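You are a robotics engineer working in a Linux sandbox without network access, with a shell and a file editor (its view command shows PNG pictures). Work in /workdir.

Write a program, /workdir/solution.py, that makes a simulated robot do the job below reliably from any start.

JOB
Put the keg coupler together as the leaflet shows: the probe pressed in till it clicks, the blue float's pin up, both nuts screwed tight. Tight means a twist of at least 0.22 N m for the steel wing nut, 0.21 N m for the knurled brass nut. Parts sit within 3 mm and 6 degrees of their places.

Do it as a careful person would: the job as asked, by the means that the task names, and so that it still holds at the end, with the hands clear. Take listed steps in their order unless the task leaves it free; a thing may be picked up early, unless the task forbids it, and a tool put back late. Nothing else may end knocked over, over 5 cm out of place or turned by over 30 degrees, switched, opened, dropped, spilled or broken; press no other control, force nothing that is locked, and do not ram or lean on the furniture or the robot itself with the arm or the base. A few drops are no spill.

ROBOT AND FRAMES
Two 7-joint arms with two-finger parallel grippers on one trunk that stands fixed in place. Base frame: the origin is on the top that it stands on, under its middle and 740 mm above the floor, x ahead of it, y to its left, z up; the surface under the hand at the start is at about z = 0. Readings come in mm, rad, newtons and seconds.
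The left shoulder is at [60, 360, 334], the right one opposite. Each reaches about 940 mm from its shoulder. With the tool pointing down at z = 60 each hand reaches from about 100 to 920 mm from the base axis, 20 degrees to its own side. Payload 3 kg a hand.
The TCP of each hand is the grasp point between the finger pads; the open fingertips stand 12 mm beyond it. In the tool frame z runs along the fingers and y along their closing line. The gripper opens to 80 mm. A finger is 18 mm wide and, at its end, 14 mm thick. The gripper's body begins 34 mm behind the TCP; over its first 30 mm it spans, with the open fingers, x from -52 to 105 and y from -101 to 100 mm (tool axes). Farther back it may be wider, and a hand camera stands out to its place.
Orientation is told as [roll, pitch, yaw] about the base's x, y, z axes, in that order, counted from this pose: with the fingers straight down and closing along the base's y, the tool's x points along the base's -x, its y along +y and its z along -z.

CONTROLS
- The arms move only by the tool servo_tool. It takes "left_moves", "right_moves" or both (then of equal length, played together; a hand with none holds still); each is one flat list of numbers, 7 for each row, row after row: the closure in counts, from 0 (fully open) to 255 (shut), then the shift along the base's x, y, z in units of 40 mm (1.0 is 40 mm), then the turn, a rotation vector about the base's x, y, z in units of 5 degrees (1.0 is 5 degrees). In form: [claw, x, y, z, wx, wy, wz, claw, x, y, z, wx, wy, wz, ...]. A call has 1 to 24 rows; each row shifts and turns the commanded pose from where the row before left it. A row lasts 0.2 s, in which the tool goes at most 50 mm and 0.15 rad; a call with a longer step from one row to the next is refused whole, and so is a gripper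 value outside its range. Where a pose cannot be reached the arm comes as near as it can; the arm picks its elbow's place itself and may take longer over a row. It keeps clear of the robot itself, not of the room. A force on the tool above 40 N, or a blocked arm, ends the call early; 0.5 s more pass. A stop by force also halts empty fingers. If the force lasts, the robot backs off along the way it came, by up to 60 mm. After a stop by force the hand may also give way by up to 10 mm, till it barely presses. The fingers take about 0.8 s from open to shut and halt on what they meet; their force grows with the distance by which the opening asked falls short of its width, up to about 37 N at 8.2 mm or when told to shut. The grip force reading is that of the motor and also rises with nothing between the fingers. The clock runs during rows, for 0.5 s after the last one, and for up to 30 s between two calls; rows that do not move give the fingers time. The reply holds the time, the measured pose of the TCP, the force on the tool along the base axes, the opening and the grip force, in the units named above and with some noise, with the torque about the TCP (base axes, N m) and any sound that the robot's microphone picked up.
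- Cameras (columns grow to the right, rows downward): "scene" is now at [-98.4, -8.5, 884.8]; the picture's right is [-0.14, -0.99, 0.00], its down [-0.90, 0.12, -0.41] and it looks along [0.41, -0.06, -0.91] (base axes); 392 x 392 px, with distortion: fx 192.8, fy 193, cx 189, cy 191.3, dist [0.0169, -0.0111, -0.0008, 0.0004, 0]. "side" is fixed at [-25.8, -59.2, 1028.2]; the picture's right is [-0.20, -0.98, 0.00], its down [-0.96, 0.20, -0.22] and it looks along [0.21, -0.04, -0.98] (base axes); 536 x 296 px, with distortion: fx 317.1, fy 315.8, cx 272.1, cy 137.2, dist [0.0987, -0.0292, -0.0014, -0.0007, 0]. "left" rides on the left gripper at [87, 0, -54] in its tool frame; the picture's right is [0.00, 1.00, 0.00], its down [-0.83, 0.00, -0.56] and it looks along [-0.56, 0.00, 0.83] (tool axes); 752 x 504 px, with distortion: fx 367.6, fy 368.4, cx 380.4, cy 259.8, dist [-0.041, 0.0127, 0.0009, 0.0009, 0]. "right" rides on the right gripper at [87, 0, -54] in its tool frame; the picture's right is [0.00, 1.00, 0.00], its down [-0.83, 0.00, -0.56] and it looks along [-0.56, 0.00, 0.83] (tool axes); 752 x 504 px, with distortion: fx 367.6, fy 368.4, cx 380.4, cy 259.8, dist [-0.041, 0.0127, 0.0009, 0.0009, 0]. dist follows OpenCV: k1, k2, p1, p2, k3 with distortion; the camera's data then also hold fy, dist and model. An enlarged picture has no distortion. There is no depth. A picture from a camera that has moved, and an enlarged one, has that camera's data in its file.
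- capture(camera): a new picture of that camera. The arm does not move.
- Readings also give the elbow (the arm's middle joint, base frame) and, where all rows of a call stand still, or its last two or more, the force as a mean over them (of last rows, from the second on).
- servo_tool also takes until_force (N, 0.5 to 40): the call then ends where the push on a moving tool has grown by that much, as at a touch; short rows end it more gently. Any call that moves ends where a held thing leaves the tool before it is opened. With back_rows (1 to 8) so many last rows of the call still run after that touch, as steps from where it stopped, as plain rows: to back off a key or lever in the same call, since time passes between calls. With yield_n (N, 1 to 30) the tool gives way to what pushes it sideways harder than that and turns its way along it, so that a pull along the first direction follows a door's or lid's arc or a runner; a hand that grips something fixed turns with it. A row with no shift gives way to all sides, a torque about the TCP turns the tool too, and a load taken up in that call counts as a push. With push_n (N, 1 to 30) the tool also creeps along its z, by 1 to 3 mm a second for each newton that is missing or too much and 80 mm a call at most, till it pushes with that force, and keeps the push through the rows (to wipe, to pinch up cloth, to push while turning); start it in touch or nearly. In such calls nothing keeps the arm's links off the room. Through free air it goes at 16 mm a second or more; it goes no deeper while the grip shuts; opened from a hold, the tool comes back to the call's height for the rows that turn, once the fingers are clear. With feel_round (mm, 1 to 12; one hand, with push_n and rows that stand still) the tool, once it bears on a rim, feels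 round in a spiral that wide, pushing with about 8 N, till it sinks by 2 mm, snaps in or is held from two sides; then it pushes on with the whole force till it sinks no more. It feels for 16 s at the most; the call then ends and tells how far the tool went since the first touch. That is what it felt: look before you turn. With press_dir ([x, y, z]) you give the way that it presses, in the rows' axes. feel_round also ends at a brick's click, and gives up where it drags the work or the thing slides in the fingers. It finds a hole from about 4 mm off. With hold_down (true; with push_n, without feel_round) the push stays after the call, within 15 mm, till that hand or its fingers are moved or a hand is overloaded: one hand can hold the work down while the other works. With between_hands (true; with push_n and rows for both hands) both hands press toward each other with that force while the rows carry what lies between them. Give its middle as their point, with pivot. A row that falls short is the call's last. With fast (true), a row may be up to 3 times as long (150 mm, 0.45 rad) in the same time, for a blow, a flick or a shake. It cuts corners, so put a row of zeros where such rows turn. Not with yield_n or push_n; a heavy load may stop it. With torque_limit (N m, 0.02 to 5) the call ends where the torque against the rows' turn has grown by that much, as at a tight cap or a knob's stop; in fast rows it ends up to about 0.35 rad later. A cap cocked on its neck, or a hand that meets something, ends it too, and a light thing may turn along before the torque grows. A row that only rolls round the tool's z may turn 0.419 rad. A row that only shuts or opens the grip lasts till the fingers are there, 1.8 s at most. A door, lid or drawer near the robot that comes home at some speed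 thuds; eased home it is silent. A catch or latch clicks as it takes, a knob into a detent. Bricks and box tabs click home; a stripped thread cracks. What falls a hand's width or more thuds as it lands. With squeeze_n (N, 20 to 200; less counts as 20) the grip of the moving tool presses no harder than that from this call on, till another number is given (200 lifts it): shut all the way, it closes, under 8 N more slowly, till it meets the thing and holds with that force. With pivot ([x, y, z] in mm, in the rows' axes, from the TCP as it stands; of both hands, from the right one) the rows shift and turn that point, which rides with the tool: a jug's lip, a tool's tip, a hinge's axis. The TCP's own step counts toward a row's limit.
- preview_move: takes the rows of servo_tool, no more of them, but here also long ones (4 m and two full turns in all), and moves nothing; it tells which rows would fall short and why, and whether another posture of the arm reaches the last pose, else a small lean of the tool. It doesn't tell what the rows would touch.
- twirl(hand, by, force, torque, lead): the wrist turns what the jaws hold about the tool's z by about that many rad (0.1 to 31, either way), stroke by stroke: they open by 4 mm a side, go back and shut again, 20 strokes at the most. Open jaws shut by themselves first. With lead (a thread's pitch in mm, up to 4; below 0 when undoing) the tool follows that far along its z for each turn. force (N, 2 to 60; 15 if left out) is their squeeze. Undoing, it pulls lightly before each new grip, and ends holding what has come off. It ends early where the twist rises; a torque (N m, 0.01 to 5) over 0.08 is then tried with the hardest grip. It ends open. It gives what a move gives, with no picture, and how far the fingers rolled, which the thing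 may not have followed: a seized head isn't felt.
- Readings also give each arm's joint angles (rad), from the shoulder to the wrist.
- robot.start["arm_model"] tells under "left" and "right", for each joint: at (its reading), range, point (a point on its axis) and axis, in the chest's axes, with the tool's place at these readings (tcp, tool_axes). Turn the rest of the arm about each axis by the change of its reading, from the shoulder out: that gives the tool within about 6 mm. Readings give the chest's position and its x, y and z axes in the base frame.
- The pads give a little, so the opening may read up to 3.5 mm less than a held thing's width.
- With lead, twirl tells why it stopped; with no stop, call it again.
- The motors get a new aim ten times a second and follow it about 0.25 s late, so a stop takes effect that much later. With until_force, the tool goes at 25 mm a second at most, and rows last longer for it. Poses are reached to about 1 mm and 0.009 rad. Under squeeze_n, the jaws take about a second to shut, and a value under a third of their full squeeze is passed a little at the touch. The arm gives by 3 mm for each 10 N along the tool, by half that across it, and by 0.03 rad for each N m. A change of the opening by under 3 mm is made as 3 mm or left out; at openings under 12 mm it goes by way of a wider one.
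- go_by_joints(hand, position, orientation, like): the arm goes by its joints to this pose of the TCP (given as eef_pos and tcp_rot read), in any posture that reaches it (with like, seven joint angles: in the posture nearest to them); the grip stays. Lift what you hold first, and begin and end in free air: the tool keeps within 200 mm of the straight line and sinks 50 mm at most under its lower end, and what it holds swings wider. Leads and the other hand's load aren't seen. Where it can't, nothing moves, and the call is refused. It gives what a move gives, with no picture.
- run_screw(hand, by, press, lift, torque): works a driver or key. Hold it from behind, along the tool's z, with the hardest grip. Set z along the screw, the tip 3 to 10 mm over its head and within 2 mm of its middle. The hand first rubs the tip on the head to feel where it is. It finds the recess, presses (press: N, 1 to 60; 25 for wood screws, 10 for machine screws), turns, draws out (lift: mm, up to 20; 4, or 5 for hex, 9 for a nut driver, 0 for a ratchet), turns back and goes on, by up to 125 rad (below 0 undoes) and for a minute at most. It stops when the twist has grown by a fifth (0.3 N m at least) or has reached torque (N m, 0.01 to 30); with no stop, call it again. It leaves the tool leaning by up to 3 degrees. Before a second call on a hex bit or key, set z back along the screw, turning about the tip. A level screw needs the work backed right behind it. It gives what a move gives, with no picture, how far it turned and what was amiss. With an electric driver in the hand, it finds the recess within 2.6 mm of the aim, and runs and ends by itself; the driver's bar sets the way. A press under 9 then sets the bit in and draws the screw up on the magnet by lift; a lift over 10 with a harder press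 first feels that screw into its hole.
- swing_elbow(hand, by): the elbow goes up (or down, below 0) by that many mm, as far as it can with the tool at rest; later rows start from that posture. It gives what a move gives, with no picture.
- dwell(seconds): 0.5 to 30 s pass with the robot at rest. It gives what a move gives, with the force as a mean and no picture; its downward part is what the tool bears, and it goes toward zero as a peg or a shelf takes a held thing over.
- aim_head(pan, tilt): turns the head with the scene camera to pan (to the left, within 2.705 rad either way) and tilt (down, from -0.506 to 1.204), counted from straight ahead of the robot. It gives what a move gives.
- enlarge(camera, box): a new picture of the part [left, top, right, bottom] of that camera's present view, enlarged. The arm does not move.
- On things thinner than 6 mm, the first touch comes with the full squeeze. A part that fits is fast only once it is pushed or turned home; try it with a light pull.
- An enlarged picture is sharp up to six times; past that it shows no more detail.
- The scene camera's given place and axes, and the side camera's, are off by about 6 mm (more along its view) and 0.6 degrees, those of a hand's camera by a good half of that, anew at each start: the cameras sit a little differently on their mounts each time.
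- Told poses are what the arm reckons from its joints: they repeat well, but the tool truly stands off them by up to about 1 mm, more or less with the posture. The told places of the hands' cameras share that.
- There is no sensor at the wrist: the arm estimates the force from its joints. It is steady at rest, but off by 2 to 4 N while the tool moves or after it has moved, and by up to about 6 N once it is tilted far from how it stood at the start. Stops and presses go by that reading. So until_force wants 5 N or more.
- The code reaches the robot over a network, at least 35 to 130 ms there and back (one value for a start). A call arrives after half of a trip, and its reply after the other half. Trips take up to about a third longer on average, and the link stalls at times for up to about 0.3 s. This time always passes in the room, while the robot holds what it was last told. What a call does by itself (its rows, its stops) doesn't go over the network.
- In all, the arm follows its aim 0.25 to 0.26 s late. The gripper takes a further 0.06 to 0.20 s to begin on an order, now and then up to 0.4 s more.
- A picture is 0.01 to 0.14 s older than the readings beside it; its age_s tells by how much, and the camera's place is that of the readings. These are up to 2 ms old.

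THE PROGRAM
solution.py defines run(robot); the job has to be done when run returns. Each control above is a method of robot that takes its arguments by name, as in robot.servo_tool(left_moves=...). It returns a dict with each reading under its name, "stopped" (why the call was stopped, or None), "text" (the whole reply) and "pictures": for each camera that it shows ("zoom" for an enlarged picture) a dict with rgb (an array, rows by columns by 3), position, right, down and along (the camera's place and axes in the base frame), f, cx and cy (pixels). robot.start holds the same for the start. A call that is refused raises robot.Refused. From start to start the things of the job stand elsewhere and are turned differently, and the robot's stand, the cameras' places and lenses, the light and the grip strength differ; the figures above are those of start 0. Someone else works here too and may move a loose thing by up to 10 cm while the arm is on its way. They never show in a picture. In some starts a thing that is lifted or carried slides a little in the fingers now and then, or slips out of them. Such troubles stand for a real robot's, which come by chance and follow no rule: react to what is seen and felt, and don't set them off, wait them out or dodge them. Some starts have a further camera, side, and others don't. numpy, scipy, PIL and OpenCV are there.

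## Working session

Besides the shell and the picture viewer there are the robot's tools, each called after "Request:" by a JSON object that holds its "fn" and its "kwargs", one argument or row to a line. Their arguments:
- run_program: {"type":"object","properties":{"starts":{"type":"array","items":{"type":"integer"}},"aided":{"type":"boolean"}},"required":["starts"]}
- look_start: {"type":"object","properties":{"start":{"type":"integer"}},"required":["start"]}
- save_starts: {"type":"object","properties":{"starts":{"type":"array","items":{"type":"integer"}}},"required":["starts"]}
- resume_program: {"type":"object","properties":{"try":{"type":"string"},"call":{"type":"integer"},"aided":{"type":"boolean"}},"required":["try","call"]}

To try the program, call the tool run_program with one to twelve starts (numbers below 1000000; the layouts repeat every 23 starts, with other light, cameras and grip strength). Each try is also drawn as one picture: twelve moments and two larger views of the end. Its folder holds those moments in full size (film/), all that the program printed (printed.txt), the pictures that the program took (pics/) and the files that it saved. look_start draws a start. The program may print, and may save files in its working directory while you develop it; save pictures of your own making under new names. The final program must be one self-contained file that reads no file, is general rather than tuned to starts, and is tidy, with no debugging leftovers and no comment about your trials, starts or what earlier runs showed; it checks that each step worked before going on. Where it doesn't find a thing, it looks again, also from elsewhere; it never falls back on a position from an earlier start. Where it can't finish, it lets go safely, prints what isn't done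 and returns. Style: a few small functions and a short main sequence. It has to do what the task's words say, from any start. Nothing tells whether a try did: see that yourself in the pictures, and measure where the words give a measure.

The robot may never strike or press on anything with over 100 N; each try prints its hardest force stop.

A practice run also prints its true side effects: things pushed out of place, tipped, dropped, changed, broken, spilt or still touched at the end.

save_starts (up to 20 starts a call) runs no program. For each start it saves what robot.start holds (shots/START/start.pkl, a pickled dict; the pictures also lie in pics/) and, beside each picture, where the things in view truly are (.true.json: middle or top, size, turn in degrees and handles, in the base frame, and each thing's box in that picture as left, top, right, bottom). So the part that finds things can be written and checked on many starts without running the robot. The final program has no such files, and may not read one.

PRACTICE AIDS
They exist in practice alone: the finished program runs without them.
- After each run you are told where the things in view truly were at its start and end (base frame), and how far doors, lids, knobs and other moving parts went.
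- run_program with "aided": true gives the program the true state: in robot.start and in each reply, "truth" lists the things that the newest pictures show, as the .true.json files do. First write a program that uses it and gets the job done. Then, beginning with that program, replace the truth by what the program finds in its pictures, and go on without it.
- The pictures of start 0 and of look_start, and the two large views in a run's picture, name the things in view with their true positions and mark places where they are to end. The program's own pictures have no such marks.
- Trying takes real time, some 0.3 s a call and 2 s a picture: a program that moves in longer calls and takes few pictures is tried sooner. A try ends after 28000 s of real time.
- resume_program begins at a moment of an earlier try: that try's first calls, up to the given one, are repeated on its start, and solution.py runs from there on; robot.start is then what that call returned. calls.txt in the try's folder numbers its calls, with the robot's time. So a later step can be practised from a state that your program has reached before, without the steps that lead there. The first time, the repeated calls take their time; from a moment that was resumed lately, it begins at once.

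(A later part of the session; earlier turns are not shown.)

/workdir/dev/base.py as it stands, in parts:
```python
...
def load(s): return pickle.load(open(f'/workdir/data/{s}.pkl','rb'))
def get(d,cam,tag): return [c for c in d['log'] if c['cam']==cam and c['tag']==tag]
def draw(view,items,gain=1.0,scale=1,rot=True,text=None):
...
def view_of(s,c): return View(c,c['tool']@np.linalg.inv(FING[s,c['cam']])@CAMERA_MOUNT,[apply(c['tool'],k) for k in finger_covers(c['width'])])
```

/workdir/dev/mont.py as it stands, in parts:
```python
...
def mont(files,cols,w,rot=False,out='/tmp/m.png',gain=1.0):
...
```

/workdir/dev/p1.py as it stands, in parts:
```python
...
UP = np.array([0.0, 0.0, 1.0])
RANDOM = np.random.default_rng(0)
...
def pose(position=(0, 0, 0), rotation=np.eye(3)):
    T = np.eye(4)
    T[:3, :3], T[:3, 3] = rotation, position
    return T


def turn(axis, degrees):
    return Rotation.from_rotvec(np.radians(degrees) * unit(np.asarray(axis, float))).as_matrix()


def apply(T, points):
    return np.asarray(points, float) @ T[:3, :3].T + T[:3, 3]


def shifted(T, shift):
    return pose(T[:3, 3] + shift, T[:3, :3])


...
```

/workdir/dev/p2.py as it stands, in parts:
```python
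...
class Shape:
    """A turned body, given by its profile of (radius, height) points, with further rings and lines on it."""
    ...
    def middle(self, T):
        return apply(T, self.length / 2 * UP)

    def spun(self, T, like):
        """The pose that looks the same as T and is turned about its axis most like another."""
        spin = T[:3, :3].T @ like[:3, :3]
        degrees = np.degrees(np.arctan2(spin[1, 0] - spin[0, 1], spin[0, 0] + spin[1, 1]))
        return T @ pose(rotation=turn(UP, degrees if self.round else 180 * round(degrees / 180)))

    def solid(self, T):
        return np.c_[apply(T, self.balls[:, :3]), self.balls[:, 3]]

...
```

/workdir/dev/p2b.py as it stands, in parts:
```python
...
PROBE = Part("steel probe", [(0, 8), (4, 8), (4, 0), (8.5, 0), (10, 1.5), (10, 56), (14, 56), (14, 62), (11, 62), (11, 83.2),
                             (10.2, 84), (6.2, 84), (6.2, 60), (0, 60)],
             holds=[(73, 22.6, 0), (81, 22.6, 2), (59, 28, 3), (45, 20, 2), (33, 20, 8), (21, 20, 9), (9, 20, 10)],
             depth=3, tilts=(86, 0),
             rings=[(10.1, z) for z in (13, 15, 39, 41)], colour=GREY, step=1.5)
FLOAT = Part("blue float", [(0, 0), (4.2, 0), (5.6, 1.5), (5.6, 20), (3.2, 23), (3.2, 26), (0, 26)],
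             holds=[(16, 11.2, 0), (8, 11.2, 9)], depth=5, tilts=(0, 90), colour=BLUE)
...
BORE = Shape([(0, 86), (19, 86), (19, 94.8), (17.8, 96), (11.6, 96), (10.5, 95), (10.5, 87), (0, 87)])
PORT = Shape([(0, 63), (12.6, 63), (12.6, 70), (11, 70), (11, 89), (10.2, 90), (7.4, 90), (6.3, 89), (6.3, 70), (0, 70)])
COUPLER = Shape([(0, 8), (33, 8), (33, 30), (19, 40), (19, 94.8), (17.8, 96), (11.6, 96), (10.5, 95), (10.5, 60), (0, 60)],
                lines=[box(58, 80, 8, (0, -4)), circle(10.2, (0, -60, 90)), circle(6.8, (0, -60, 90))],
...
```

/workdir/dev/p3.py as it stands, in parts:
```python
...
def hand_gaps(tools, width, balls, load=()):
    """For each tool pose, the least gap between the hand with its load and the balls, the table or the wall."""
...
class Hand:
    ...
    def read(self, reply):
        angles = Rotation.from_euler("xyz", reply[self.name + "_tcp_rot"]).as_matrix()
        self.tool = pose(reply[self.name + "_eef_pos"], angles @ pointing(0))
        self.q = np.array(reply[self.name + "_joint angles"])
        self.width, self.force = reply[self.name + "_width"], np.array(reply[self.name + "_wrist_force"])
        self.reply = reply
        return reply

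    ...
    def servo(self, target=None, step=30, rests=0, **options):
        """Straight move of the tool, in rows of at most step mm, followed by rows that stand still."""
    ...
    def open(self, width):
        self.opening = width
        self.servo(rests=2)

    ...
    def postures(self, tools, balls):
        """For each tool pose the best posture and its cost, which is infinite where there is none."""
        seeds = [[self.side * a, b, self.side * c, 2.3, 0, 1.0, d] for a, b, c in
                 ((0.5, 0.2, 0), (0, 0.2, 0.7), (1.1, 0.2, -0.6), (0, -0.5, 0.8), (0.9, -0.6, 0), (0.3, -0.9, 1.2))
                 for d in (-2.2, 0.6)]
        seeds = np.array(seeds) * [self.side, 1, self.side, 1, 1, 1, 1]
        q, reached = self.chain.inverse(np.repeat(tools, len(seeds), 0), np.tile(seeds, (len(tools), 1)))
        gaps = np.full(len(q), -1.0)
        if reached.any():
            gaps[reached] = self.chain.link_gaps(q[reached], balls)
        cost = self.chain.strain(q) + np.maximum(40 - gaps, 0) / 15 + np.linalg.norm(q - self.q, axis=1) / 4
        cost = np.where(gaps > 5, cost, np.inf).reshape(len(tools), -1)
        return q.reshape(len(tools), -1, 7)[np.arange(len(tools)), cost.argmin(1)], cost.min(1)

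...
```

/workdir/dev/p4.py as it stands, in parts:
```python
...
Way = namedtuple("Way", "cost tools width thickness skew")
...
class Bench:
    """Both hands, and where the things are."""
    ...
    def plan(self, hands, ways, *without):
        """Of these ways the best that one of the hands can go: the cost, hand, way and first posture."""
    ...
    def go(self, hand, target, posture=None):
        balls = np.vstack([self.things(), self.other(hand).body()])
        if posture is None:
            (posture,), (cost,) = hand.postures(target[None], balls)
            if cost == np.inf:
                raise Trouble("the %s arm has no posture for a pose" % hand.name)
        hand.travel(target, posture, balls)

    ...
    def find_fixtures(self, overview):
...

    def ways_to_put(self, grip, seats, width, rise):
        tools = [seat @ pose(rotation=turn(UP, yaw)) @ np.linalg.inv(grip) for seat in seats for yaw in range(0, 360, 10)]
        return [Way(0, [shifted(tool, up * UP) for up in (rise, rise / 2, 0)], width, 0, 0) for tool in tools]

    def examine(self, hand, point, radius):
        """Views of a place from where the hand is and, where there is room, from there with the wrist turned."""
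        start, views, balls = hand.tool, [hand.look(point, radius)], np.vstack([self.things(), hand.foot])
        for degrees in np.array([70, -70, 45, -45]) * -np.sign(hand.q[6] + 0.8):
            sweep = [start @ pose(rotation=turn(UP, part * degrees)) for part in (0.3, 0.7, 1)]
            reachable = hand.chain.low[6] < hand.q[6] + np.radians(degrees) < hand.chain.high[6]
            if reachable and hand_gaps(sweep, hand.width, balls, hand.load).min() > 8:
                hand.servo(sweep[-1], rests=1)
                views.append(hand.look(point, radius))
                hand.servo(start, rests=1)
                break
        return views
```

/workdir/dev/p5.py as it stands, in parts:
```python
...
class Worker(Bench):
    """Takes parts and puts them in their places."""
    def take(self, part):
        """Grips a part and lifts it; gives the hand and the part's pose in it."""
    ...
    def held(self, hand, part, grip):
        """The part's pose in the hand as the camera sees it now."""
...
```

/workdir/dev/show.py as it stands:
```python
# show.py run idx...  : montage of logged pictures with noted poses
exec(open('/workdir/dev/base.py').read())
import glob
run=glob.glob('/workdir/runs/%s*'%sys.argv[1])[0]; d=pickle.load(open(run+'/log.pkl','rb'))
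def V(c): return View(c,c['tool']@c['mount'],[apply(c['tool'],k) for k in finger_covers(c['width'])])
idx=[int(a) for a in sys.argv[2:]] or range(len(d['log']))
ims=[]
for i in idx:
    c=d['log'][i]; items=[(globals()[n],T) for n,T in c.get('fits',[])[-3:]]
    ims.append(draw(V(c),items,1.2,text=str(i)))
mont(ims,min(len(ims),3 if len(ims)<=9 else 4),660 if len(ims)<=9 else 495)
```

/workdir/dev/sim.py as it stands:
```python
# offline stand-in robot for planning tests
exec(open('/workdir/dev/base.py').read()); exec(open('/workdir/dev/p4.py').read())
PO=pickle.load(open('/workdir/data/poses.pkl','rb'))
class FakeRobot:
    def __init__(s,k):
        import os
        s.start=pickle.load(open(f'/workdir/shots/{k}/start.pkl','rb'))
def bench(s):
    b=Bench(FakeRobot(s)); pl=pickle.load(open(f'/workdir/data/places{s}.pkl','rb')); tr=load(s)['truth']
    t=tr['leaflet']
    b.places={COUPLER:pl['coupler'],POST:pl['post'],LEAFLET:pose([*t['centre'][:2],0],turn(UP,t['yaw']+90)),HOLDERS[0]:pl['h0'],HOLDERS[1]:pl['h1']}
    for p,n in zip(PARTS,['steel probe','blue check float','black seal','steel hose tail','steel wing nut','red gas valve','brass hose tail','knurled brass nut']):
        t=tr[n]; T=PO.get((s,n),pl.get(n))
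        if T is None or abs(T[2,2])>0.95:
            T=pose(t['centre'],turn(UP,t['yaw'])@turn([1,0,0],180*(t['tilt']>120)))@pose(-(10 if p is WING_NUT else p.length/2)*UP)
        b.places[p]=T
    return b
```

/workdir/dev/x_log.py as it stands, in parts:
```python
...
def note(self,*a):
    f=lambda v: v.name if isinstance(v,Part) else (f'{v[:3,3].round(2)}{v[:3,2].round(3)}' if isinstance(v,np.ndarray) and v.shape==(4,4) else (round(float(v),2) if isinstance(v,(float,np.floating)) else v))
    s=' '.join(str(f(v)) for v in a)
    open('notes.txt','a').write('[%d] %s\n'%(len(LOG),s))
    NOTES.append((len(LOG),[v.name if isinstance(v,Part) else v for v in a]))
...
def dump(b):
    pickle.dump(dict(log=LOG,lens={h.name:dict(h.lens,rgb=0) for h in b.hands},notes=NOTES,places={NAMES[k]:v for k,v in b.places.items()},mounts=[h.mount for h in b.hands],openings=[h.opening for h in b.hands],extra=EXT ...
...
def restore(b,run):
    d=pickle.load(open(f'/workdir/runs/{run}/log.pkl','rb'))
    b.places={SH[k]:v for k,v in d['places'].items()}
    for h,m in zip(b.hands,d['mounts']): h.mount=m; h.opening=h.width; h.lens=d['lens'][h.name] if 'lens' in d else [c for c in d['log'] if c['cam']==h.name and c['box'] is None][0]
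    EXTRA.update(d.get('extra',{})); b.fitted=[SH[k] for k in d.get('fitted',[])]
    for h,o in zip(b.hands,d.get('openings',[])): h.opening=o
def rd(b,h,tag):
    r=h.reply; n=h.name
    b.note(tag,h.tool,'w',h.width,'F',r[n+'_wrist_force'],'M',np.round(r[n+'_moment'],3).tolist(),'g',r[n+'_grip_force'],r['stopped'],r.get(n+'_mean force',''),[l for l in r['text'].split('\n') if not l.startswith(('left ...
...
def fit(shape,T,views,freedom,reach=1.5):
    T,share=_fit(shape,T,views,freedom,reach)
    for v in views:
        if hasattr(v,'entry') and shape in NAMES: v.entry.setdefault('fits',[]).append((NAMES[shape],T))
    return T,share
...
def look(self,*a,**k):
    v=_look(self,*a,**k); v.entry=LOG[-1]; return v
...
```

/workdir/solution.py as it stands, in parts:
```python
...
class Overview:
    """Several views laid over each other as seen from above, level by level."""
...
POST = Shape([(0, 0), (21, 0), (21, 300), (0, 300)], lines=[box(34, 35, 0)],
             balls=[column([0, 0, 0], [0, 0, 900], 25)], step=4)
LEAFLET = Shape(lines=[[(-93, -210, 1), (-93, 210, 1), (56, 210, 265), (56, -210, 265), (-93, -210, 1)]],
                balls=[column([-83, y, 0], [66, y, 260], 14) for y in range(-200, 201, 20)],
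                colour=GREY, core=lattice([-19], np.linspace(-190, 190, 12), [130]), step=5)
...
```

View /tmp/m.png

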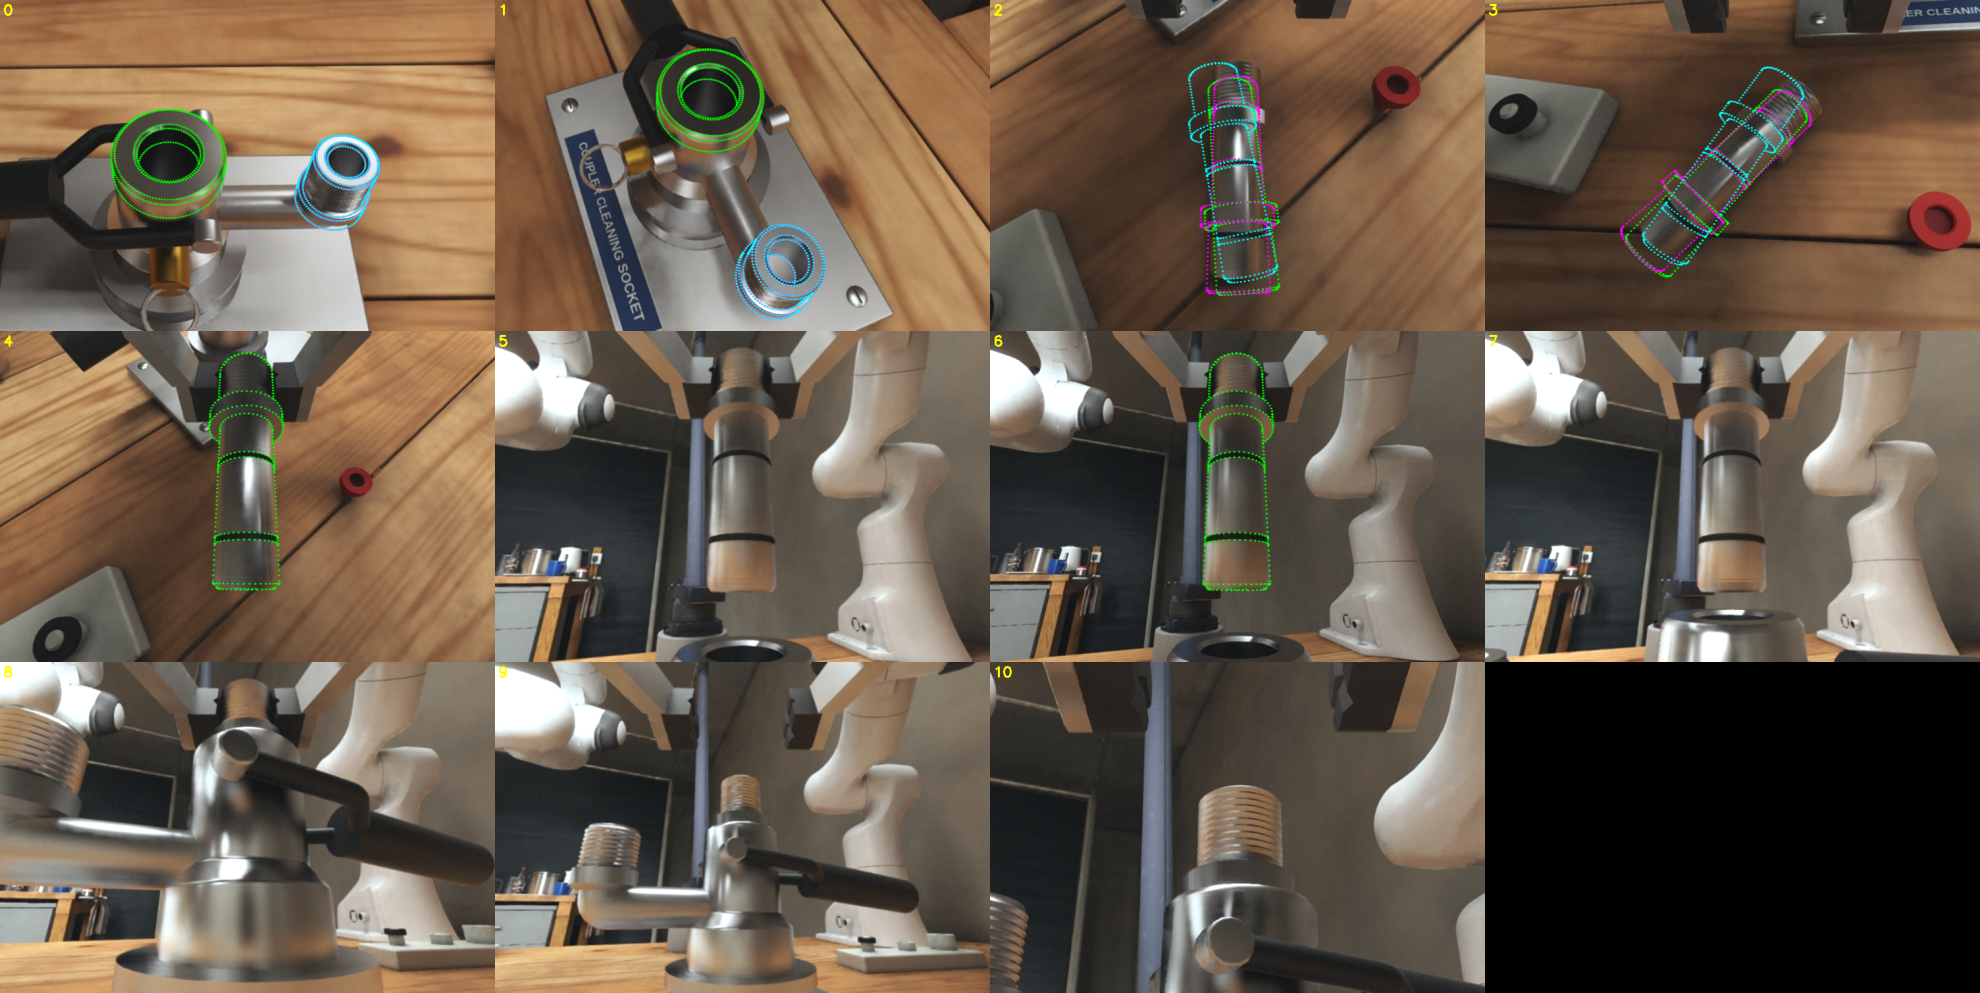

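View /workdir/runs/015_start5/film.png

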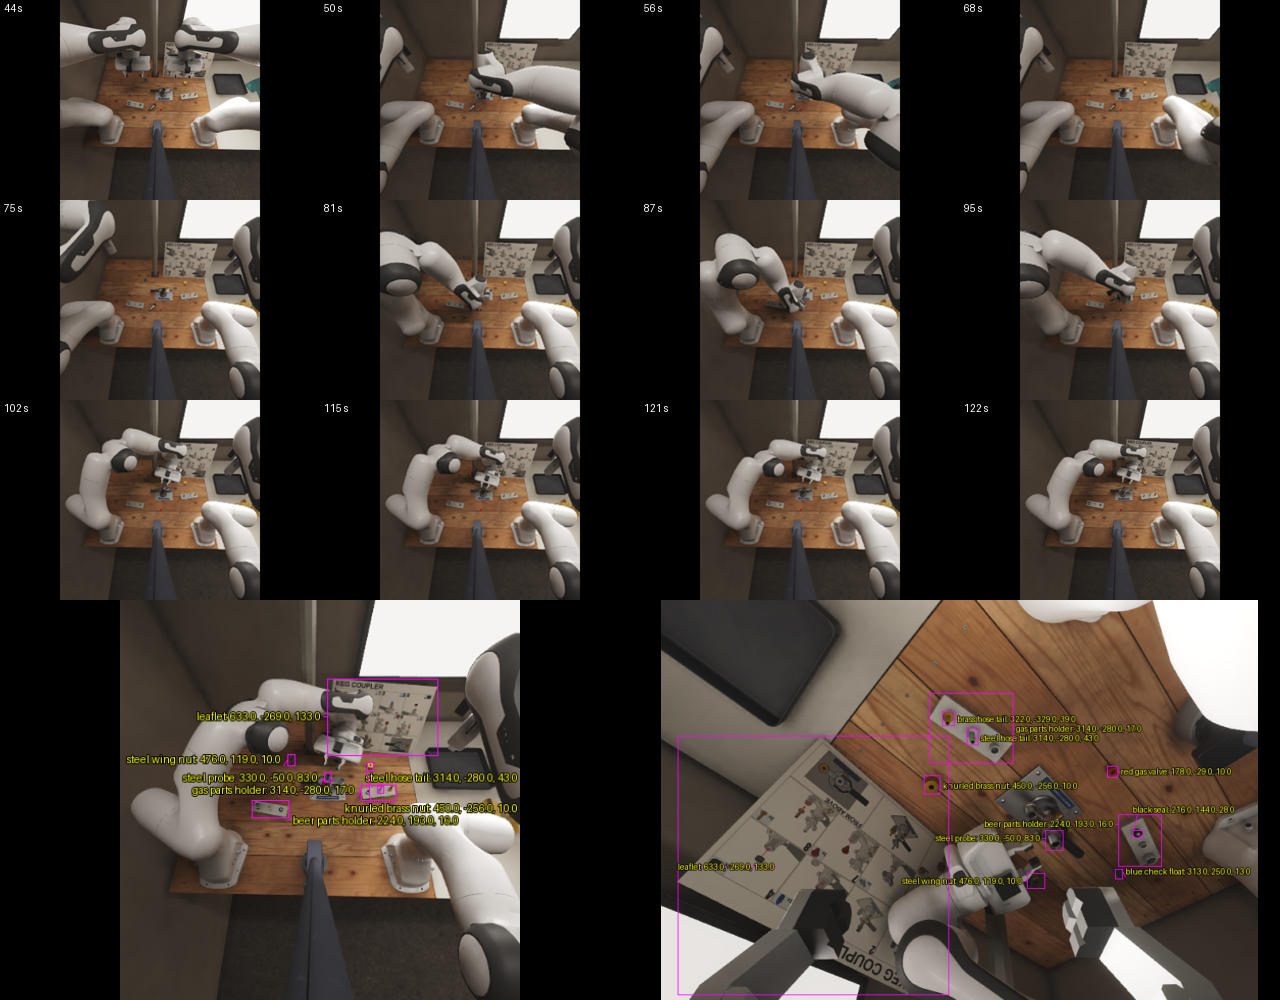

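```bash
cd /workdir/dev && python3 - <<'E'
s=open('p3.py').read()
s=s.replace("np.maximum(40 - gaps, 0) / 15","np.maximum(60 - gaps, 0) / 12")
open('p3.py','w').write(s)
s=open('p2b.py').read()
s=s.replace('''COUPLER = Shape(''','''HEAD = Shape([(0, 56), (14, 56), (14, 62), (11, 62), (11, 83.2), (10.2, 84), (6.2, 84), (6.2, 70), (0, 70)])
COUPLER = Shape(''')
open('p2b.py','w').write(s)
s=open('p4.py').read()
a=s.index('    def ways_to_put'); b=s.index('    def examine')
s=s[:a]+'''    def ways_to_put(self, grip, seat, width, rises):
        tools = [seat @ pose(rotation=turn(UP, yaw)) @ np.linalg.inv(grip) for yaw in range(0, 360, 10)]
        return [Way(0.3 * RANDOM.random(), [shifted(tool, up * UP) for up in rises], width, 0, 0) for tool in tools]

'''+s[b:]
open('p4.py','w').write(s)
E
cat >> p5.py <<'E'

    def put(self, hand, part, grip, base, T, height, entry):
        """Aligns the held part over a base at pose T, lowers it to the height or till it rests, and lets it go."""
        seat, width = shifted(T, (height - T[2, 3]) * UP), hand.width + 14
        tool = seat @ np.linalg.inv(grip)
        short = next(up for up in np.arange(0, 90, 0.5) if hand_gaps([shifted(tool, up * UP)], hand.width, base.solid(T)) > 0.5)
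        entry -= height
        hover = entry + (20 if part is PROBE else 40)
        ways = self.ways_to_put(grip, seat, width, (hover, (hover + short) / 2, short + 3))
        cost, _, way, posture = self.plan([hand], ways, base)
        self.note("put", part, cost, short, way.tools[-1], posture)
        self.go(hand, way.tools[0], posture)
        hand.servo(way.tools[0], rests=1)
        if part is not PROBE:
            views = self.examine(hand, apply(T, base.length * UP), 24)
            for v in (views[:1], views[1:], views):
                T2, share = fit(base, T, v, np.diag([1.5, 1.5, 1, 0, 0, 0.001]), 2)
                self.note("base", T2, share)
            seat = shifted(seat, T2[:3, 3] - T[:3, 3])
        grip = self.held(hand, part, grip)
        tool = part.spun(seat, hand.tool @ grip) @ np.linalg.inv(grip) if part.round else pose(seat[:3, 3], (way.tools[0] @ grip)[:3, :3]) @ np.linalg.inv(grip)
        for _ in range(2):
            hand.servo(shifted(tool, (entry + 4) * UP), rests=1)
        self.note("aim", tool)
        self.rd(hand, "entry")
        hand.look(apply(seat, entry * UP), 24)
        if entry - short > 15:
            hand.servo(shifted(tool, (entry - 8) * UP), step=1.5, until_force=6)
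            hand.servo(shifted(tool, (short + 6) * UP), step=5, until_force=8)
        hand.servo(shifted(tool, (short - 2) * UP), step=1.2, until_force=6)
        self.rd(hand, "low")
        self.note("foot", hand.tool @ grip)
        hand.look(apply(seat, entry * UP), 24)
        hand.open(width)
        hand.load = []
        hand.servo(shifted(hand.tool, 8 * UP), step=4)
        hand.servo(way.tools[0], rests=1)
        self.places[part] = part.spun(seat, tool @ grip)
        self.fitted.append(part)
        views = self.examine(hand, part.middle(seat), 26)
        T2, share = fit(part if part is not PROBE else HEAD, self.places[part], views, np.diag([1.5, 1.5, 3, 0.02, 0.02, 0.05]), 2)
        self.note("after", T2, share)
        return T2
E
cat > x1.py <<'E'
Bench.rd=rd
def run(robot):
    b=Worker(robot); restore(b,'011_start5'); L,R=b.hands
    try:
        C=b.places[COUPLER]=pose([330.2,-49.9,0])
        h,G=b.take(PROBE)
        T=b.put(h,PROBE,G,BORE,C,40,96)
        top=apply(C,124*UP)
        ways=b.ways_to_put(np.diag([-1.,1,-1,1])@pose(-12*UP),pose(top),0,(45,20,3))
        c,_,way,q=b.plan([h],ways,PROBE); b.note('press',c,way.tools[-1])
        b.go(h,way.tools[0],q); h.open(0)
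        vs=b.examine(h,top,24); b.note('head',*fit(HEAD,b.places[PROBE],vs,np.diag([1.5,1.5,3,0,0,.001]),2))
        h.servo(shifted(way.tools[-1],3*UP),rests=2); rd(b,h,'over')
        for f in (6,12,18,24,30):
            h.servo(shifted(way.tools[-1],-16*UP),step=1,until_force=f); rd(b,h,'press %d'%f)
            if 'click' in h.reply['text']: break
            h.servo(shifted(way.tools[-1],1*UP),rests=1)
        print(h.reply['text'])
        h.servo(way.tools[0],rests=1)
        vs=b.examine(h,top,24); T,s=fit(HEAD,b.places[PROBE],vs,np.diag([1.5,1.5,3,0,0,.001]),2); b.note('head',T,s)
        b.places[PROBE]=T
        h,G=b.take(FLOAT)
        b.put(h,FLOAT,G,HEAD,b.places[PROBE],100,124)
    finally: dump(b)
E
./mk x_log.py x1.py
```

```text
(no output)
```

Request:
{"fn": "resume_program", "kwargs": {
  "try": "011_start5",
  "call": 32
}}

```text
start 5: the program crashed; ended at 77 s after 20 calls; force stops 0; side effects: kc probe is still touched; picture: runs/016_start5/film.png
truly, at the start (base frame, mm): blue check float middle [313.0, 250.0, 13.0], turned -28.0 degrees; black seal middle [216.0, 144.0, 28.0], turned 81.0 degrees; steel hose tail middle [314.0, -280.0, 43.0], turned 99.0 degrees; red gas valve middle [178.0, -29.0, 10.0], turned 103.0 degrees; brass hose tail middle [322.0, -329.0, 39.0], turned 99.0 degrees; steel probe middle [200.0, 46.0, 13.0], turned -145.0 degrees; steel wing nut middle [476.0, 119.0, 10.0], turned 5.0 degrees; knurled brass nut middle [450.0, -256.0, 10.0], turned 63.0 degrees; leaflet middle [612.0, -263.0, 133.0], turned -92.0 degrees; beer parts holder middle [224.0, 193.0, 16.0], turned -99.0 degrees; gas parts holder middle [314.0, -280.0, 17.0], turned -81.0 degrees; black linen tray middle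 [440.0, -660.0, 18.0], turned -90.0 degrees
truly, at the end (base frame, mm): blue check float middle [313.0, 250.0, 13.0], turned -28.0 degrees; black seal middle [216.0, 144.0, 28.0], turned 81.0 degrees; steel hose tail middle [314.0, -280.0, 43.0], turned 99.0 degrees; red gas valve middle [178.0, -29.0, 10.0], turned 103.0 degrees; brass hose tail middle [322.0, -329.0, 39.0], turned 99.0 degrees; steel probe middle [398.0, 41.0, 213.0], turned -3.0 degrees; steel wing nut middle [476.0, 119.0, 10.0], turned 5.0 degrees; knurled brass nut middle [450.0, -256.0, 10.0], turned 63.0 degrees; beer parts holder middle [224.0, 193.0, 16.0], turned -99.0 degrees; gas parts holder middle [314.0, -280.0, 17.0], turned -81.0 degrees; leaflet middle [612.0, -263.0, 133.0], turned -92.0 degrees
Traceback (most recent call last):
  File "solution.py", line 944, in run
    T=b.put(h,PROBE,G,BORE,C,40,96)
  File "solution.py", line 856, in put
    self.go(hand, way.tools[0], posture)
    ~~~~~~~^^^^^^^^^^^^^^^^^^^^^^^^^^^^^
  File "solution.py", line 683, in go
    hand.travel(target, posture, balls)
    ~~~~~~~~~~~^^^^^^^^^^^^^^^^^^^^^^^^
  File "solution.py", line 630, in travel
    raise Trouble(self.reply["stopped"])
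<run_path>.Trouble: stopped (left hand): the arm was blocked; the commanded pose is now the measured one
```

```bash
cd /workdir/dev && sed -e "s/; the commanded pose now lies on the row's line, as far along as the tool got//g" -e 's/ (left hand): the force on the tool changed by as much as was asked//g' -e 's/ (right hand): the force on the tool changed by as much as was asked//g' ../runs/016_start5/notes.txt; python3 show.py 016
```

```text
[0] take steel probe left 7.15 [223.24  25.49  18.9 ][-0.13  0.11 -0.98] 36.6 0
[0] route right 2 1.16
[2] hover steel probe [167.84  73.59  11.18][ 0.75 -0.65  0.07] [167.47  73.18  10.15][ 0.75 -0.66  0.07] 0.54
[2] down [223.4  25.1  17.5][-0.13  0.11 -0.99] w 36.8 F [-0.6, -0.6, 1.9] M [0.01, 0.09, 0.04] g 0.0 None  
[2] shut [223.4  25.1  17.6][-0.13  0.11 -0.99] w 21.8 F [-0.2, -0.5, 1.9] M [0.01, 0.1, 0.04] g 30.0 None [-0.38, -0.46, 2.0] 
[2] lifted [229.1  18.9  84.2][-0.13  0.11 -0.98] w 21.8 F [0.3, -0.2, 1.4] M [-0.07, 0.05, 0.0] g 29.9 None  
[2] grip [71.47 -0.29 19.68][-0.97 -0.   -0.24]
[3] held [71.17 -0.06 19.5 ][-0.97  0.   -0.24] 0.6
[3] put steel probe 2.23 0.0 [331.84 -50.9  116.77][-0.84  0.49 -0.24] [ 0.61  0.87  0.29  1.36  0.26  2.18 -2.71]
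[3] route left 4 0.63
```

View /tmp/m.png

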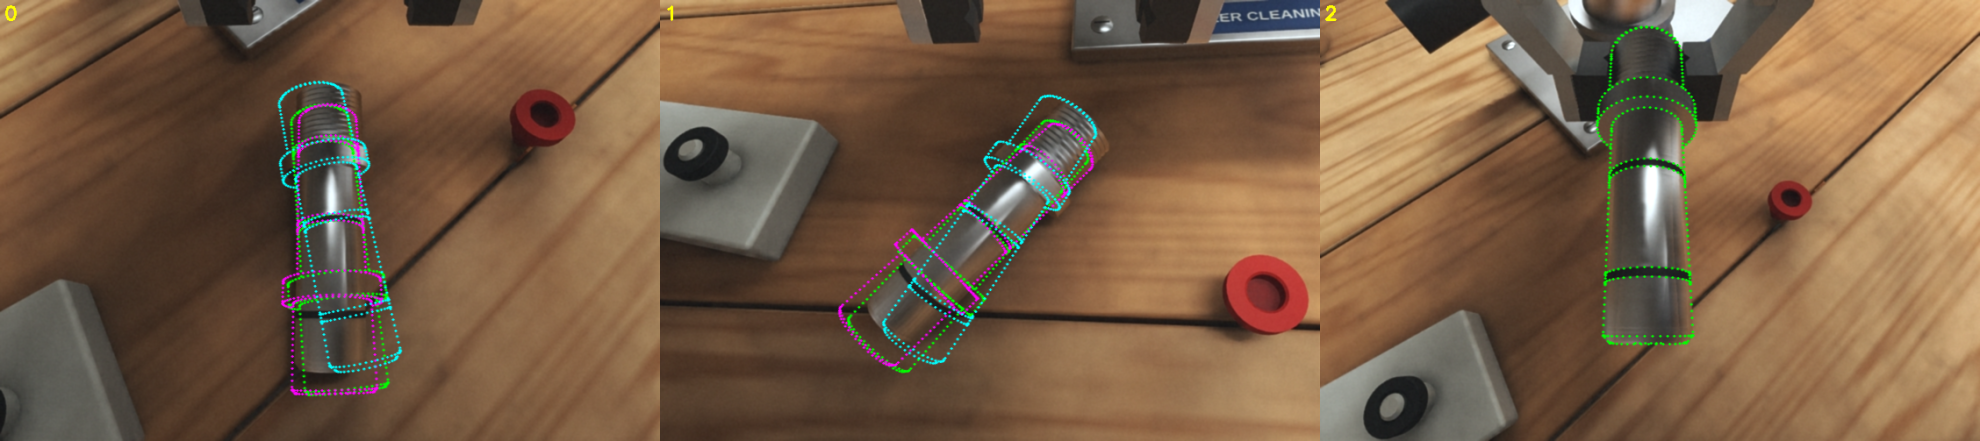

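View /workdir/runs/016_start5/film.png

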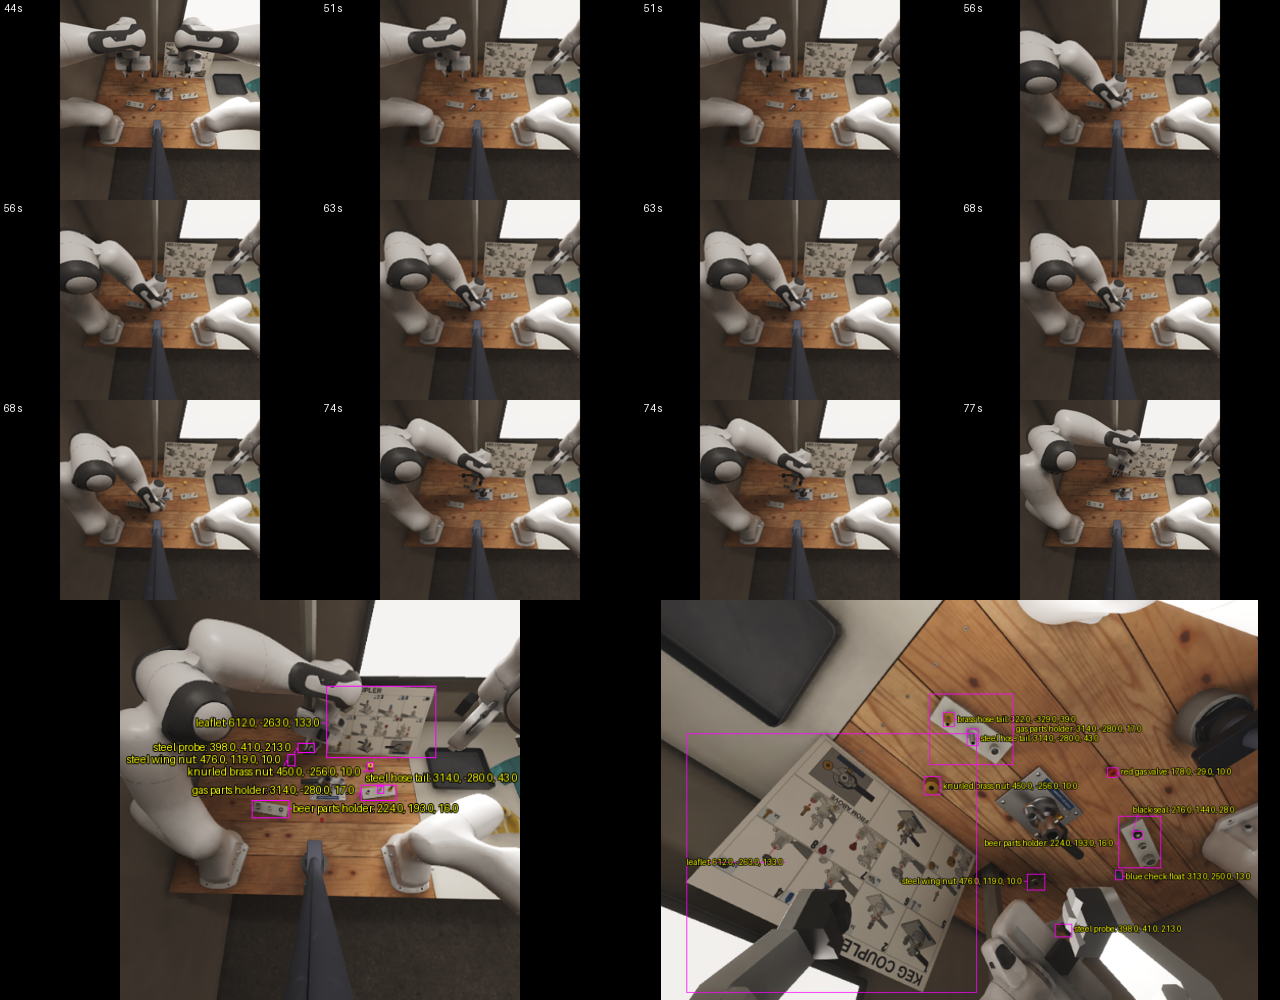

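```bash
cd /workdir/runs/016_start5; tail -8 calls.txt; ls film pics; python3 - <<'E'
import pickle,numpy as np
d=pickle.load(open('log.pkl','rb'))
for k,v in d['places'].items(): print(k,v[:3,3].round(1))
E
```

```text
45 67.1 s servo_tool
46 68.3 s servo_tool
47 69.6 s servo_tool
48 69.7 s enlarge
49 72.2 s go_by_joints
50 74.0 s go_by_joints
51 75.8 s go_by_joints
52 77.3 s go_by_joints
film:
00_44s.png
01_51s.png
02_51s.png
03_56s.png
04_56s.png
05_63s.png
06_63s.png
07_68s.png
08_68s.png
09_74s.png
10_74s.png
11_77s.png

pics:
038_zoom.json
038_zoom.png
045_zoom.json
045_zoom.png
048_zoom.json
048_zoom.png
058_zoom.json
058_zoom.png
LEAFLET [607.9 157.7  -0. ]
COUPLER [330.2 -49.9   0. ]
POST [ 302.3 -237.8   -0. ]
H0 [ 313.4 -280.     0.4]
H1 [223.2 193.5   0.9]
FLOAT [311.9 249.1   3.8]
SEAL [216.  144.5  26.2]
STEEL_TAIL [ 314.7 -279.4   18.9]
WING_NUT [4.766e+02 1.194e+02 4.000e-01]
VALVE [178.2 -28.1   0.7]
BRASS_TAIL [ 322.9 -329.3   18.6]
BRASS_NUT [ 449.1 -254.5    1. ]
```

```bash
cd /workdir/dev && diff <(sed -n '/def find_fixtures/,/def guesses(self, part/p' ../runs/011_start5/solution.py) <(sed -n '/def find_fixtures/,/def guesses(self, part/p' p4.py); cat > /tmp/f.py <<'E'
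exec(open('/workdir/dev/sim.py').read())
for s in map(int,sys.argv[1:]):
    d=load(s); b=bench(s); true=dict(b.places); b.places={}; t=time.time()
    views=[view_of(s,get(d,cam,tag)[0]) for tag in ('down','ahead') for cam in ('left','right')]
    b.find_fixtures(Overview(views,(-20,-430),(760,400),2.5))
    print(s,round(time.time()-t,1),*['%s %s %s'%(n,true[k][:2,3].round(),(b.places[k]-true[k])[:2,3].round()) for n,k in (('leaf',LEAFLET),('post',POST),('cou',COUPLER))],flush=True)
E
export OMP_NUM_THREADS=1; (python3 /tmp/f.py 0 2 4 6 8 10 12 14 16 18 20 22 > /tmp/a.txt 2>&1 &  python3 /tmp/f.py 1 3 5 7 9 11 13 15 17 19 21 > /tmp/b.txt 2>&1; wait); sort -n /tmp/a.txt /tmp/b.txt; cat x_survey.py
```

```text
0 5.3 leaf [ 541. -266.] [-1. 28.] post [549.  30.] [0. 0.] cou [329. -51.] [-0. -0.]
1 5.0 leaf [ 526. -237.] [-1.  1.] post [549.  32.] [-0.  0.] cou [330. -51.] [-0. -0.]
2 5.4 leaf [ 550. -249.] [-1.  1.] post [549.  28.] [0. 0.] cou [329. -51.] [ 0. -0.]
3 5.0 leaf [ 564. -250.] [-14.   9.] post [549.  30.] [0. 0.] cou [331. -51.] [ 0. -0.]
4 5.3 leaf [ 595. -263.] [-1.  1.] post [600.  31.] [0. 0.] cou [380. -51.] [-0.  0.]
5 5.2 leaf [ 612. -263.] [ -4. 420.] post [549.  31.] [-246. -271.] cou [330. -51.] [-0. -0.]
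6 5.2 leaf [ 566. -248.] [-2. -1.] post [549.  31.] [-0.  0.] cou [330. -51.] [-0. -0.]
7 5.2 leaf [ 602. -258.] [  7. 427.] post [550.  31.] [ -20. -140.] cou [330. -51.] [ 0. -0.]
8 5.4 leaf [ 593. -257.] [-0.  2.] post [549.  28.] [0. 0.] cou [331. -51.] [-0. -0.]
9 5.1 leaf [ 603. -251.] [-7. 19.] post [599.  29.] [0. 0.] cou [380. -51.] [-0.  0.]
10 5.4 leaf [ 549. -259.] [ 59. 433.] post [549.  32.] [-242. -130.] cou [330. -50.] [-0. -0.]
11 5.1 leaf [ 528. -256.] [-2.  1.] post [550.  31.] [-0.  0.] cou [331. -51.] [ 0. -0.]
12 5.5 leaf [ 594. -251.] [0. 2.] post [550.  28.] [0. 0.] cou [331. -51.] [ 0. -0.]
13 5.1 leaf [ 670. -246.] [-73.  30.] post [599.  32.] [0. 0.] cou [380. -50.] [-0.  0.]
14 5.3 leaf [ 586. -259.] [ 24. 428.] post [550.  28.] [-193. -127.] cou [330. -51.] [ 0. -0.]
15 5.1 leaf [ 558. -243.] [-1.  8.] post [550.  31.] [0. 0.] cou [330. -51.] [-0. -0.]
16 5.7 leaf [ 596. -237.] [-4.  2.] post [549.  28.] [0. 0.] cou [330. -51.] [-0. -0.]
17 5.4 leaf [ 603. -253.] [-58.  25.] post [549.  28.] [-0.  0.] cou [329. -51.] [ 0. -0.]
18 6.0 leaf [ 599. -235.] [ 11. 424.] post [550.  28.] [-254. -292.] cou [330. -51.] [0. 0.]
19 5.6 leaf [ 598. -240.] [-47.  27.] post [549.  29.] [0. 0.] cou [331. -51.] [-0. -0.]
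20 5.3 leaf [ 609. -237.] [-62.  52.] post [549.  31.] [-0.  0.] cou [330. -50.] [-0. -0.]
21 5.5 leaf [ 585. -264.] [-37.  42.] post [550.  30.] [0. 0.] cou [329. -51.] [-0. -0.]
22 6.0 leaf [ 643. -248.] [-44.  43.] post [598.  29.] [0. 0.] cou [379. -50.] [ 0. -0.]

import pickle
LOG=[]
def snap(h,tag,box=None):
    r=h.robot.capture(camera=h.name) if box is None else h.robot.enlarge(camera=h.name,box=box)
    c=list(r['pictures'].values())[0]
    LOG.append(dict(c,cam=h.name,tag=tag,tool=h.tool.copy(),width=h.width,q=h.q.copy(),truth=r.get('truth')))
def looking(P,yaw,pitch,d):
    C=pose(rotation=pointing(yaw,pitch))@CAMERA_MOUNT
    return pose(np.array(P)-C[:3,2]*d-C[:3,3],pointing(yaw,pitch))
FAR=np.vstack([MAST,column([540,30,0],[540,30,900],30,30)]+[column([445,y,0],[541,y,265],20,30) for y in range(-480,-20,30)])
def go(h,o,T):
    balls=np.vstack([FAR,o.body()])
    q,c=h.postures(T[None],balls)
    if not np.isfinite(c[0]): print('no posture',h.name,T[:3,3]); return False
    t=h.reply['time_s']
    try: h.travel(T,q[0],balls)
    except Trouble as e: print('trouble',e); return False
    print(h.name,np.round(h.tool[:3,3]-T[:3,3],1),np.round(h.q-q[0],2),round(h.reply['time_s']-t,1))
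    h.servo(rests=1)
    return True
def run(robot):
    L,R=hands=[Hand(robot,n) for n in ('left','right')]
    for h in hands:
        x,y,z=h.tool[:3,3]
        if x>500 and y*h.side>50: h.servo(shifted(h.tool,[0,70*h.side,max(0,340-z)]))
        h.servo(pose([330,h.tool[1,3],370],pointing(0)),step=45)
    for h,o in ((L,R),(R,L)):
        go(h,o,pose([330,170*h.side,370],pointing(0)))
    for h in hands: snap(h,'ahead')
    for h,o in ((L,R),(R,L)):
        go(h,o,looking([260,150*h.side,0],0,34,420))
    for h in hands:
        snap(h,'down'); snap(h,'fl',[20,336,271,504]); snap(h,'fr',[490,336,741,504])
    go(R,L,pose([300,-360,480],pointing(60)))
    for h,o in ((L,R),(R,L)):
        s=h.side
        for T in (looking([310,-40*s,0],-180*s,34,430),looking([300,-60*s,0],-90*s,0,380),looking([330,100*s,0],20*s,8,350)):
            if go(h,o,T): snap(h,'cal')
        h.opening=24; h.servo(rests=5); snap(h,'fm',[255,336,506,504]); h.opening=80; h.servo(rests=5)
        go(h,o,pose([300,360*s,480],pointing(-60*s)))
    pickle.dump(LOG,open('log.pkl','wb'))
```

```bash
cd /workdir/dev && cat > /tmp/v.py <<'E'
exec(open('/workdir/dev/sim.py').read())
ims=[]
for s in (5,13,18):
    d=load(s); b=bench(s)
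    for cam,tag in (('left','ahead'),('right','ahead'),('right','down')):
        v=view_of(s,get(d,cam,tag)[0]); ims.append(draw(v,[(LEAFLET,b.places[LEAFLET]),(POST,b.places[POST])]))
    c=b.robot.start['pictures']['scene']; ims.append(cv2.resize(c['rgb'][...,::-1],(752,504)))
mont(ims,4,495)
E
OMP_NUM_THREADS=1 python3 /tmp/v.py
```

```text
(no output)
```

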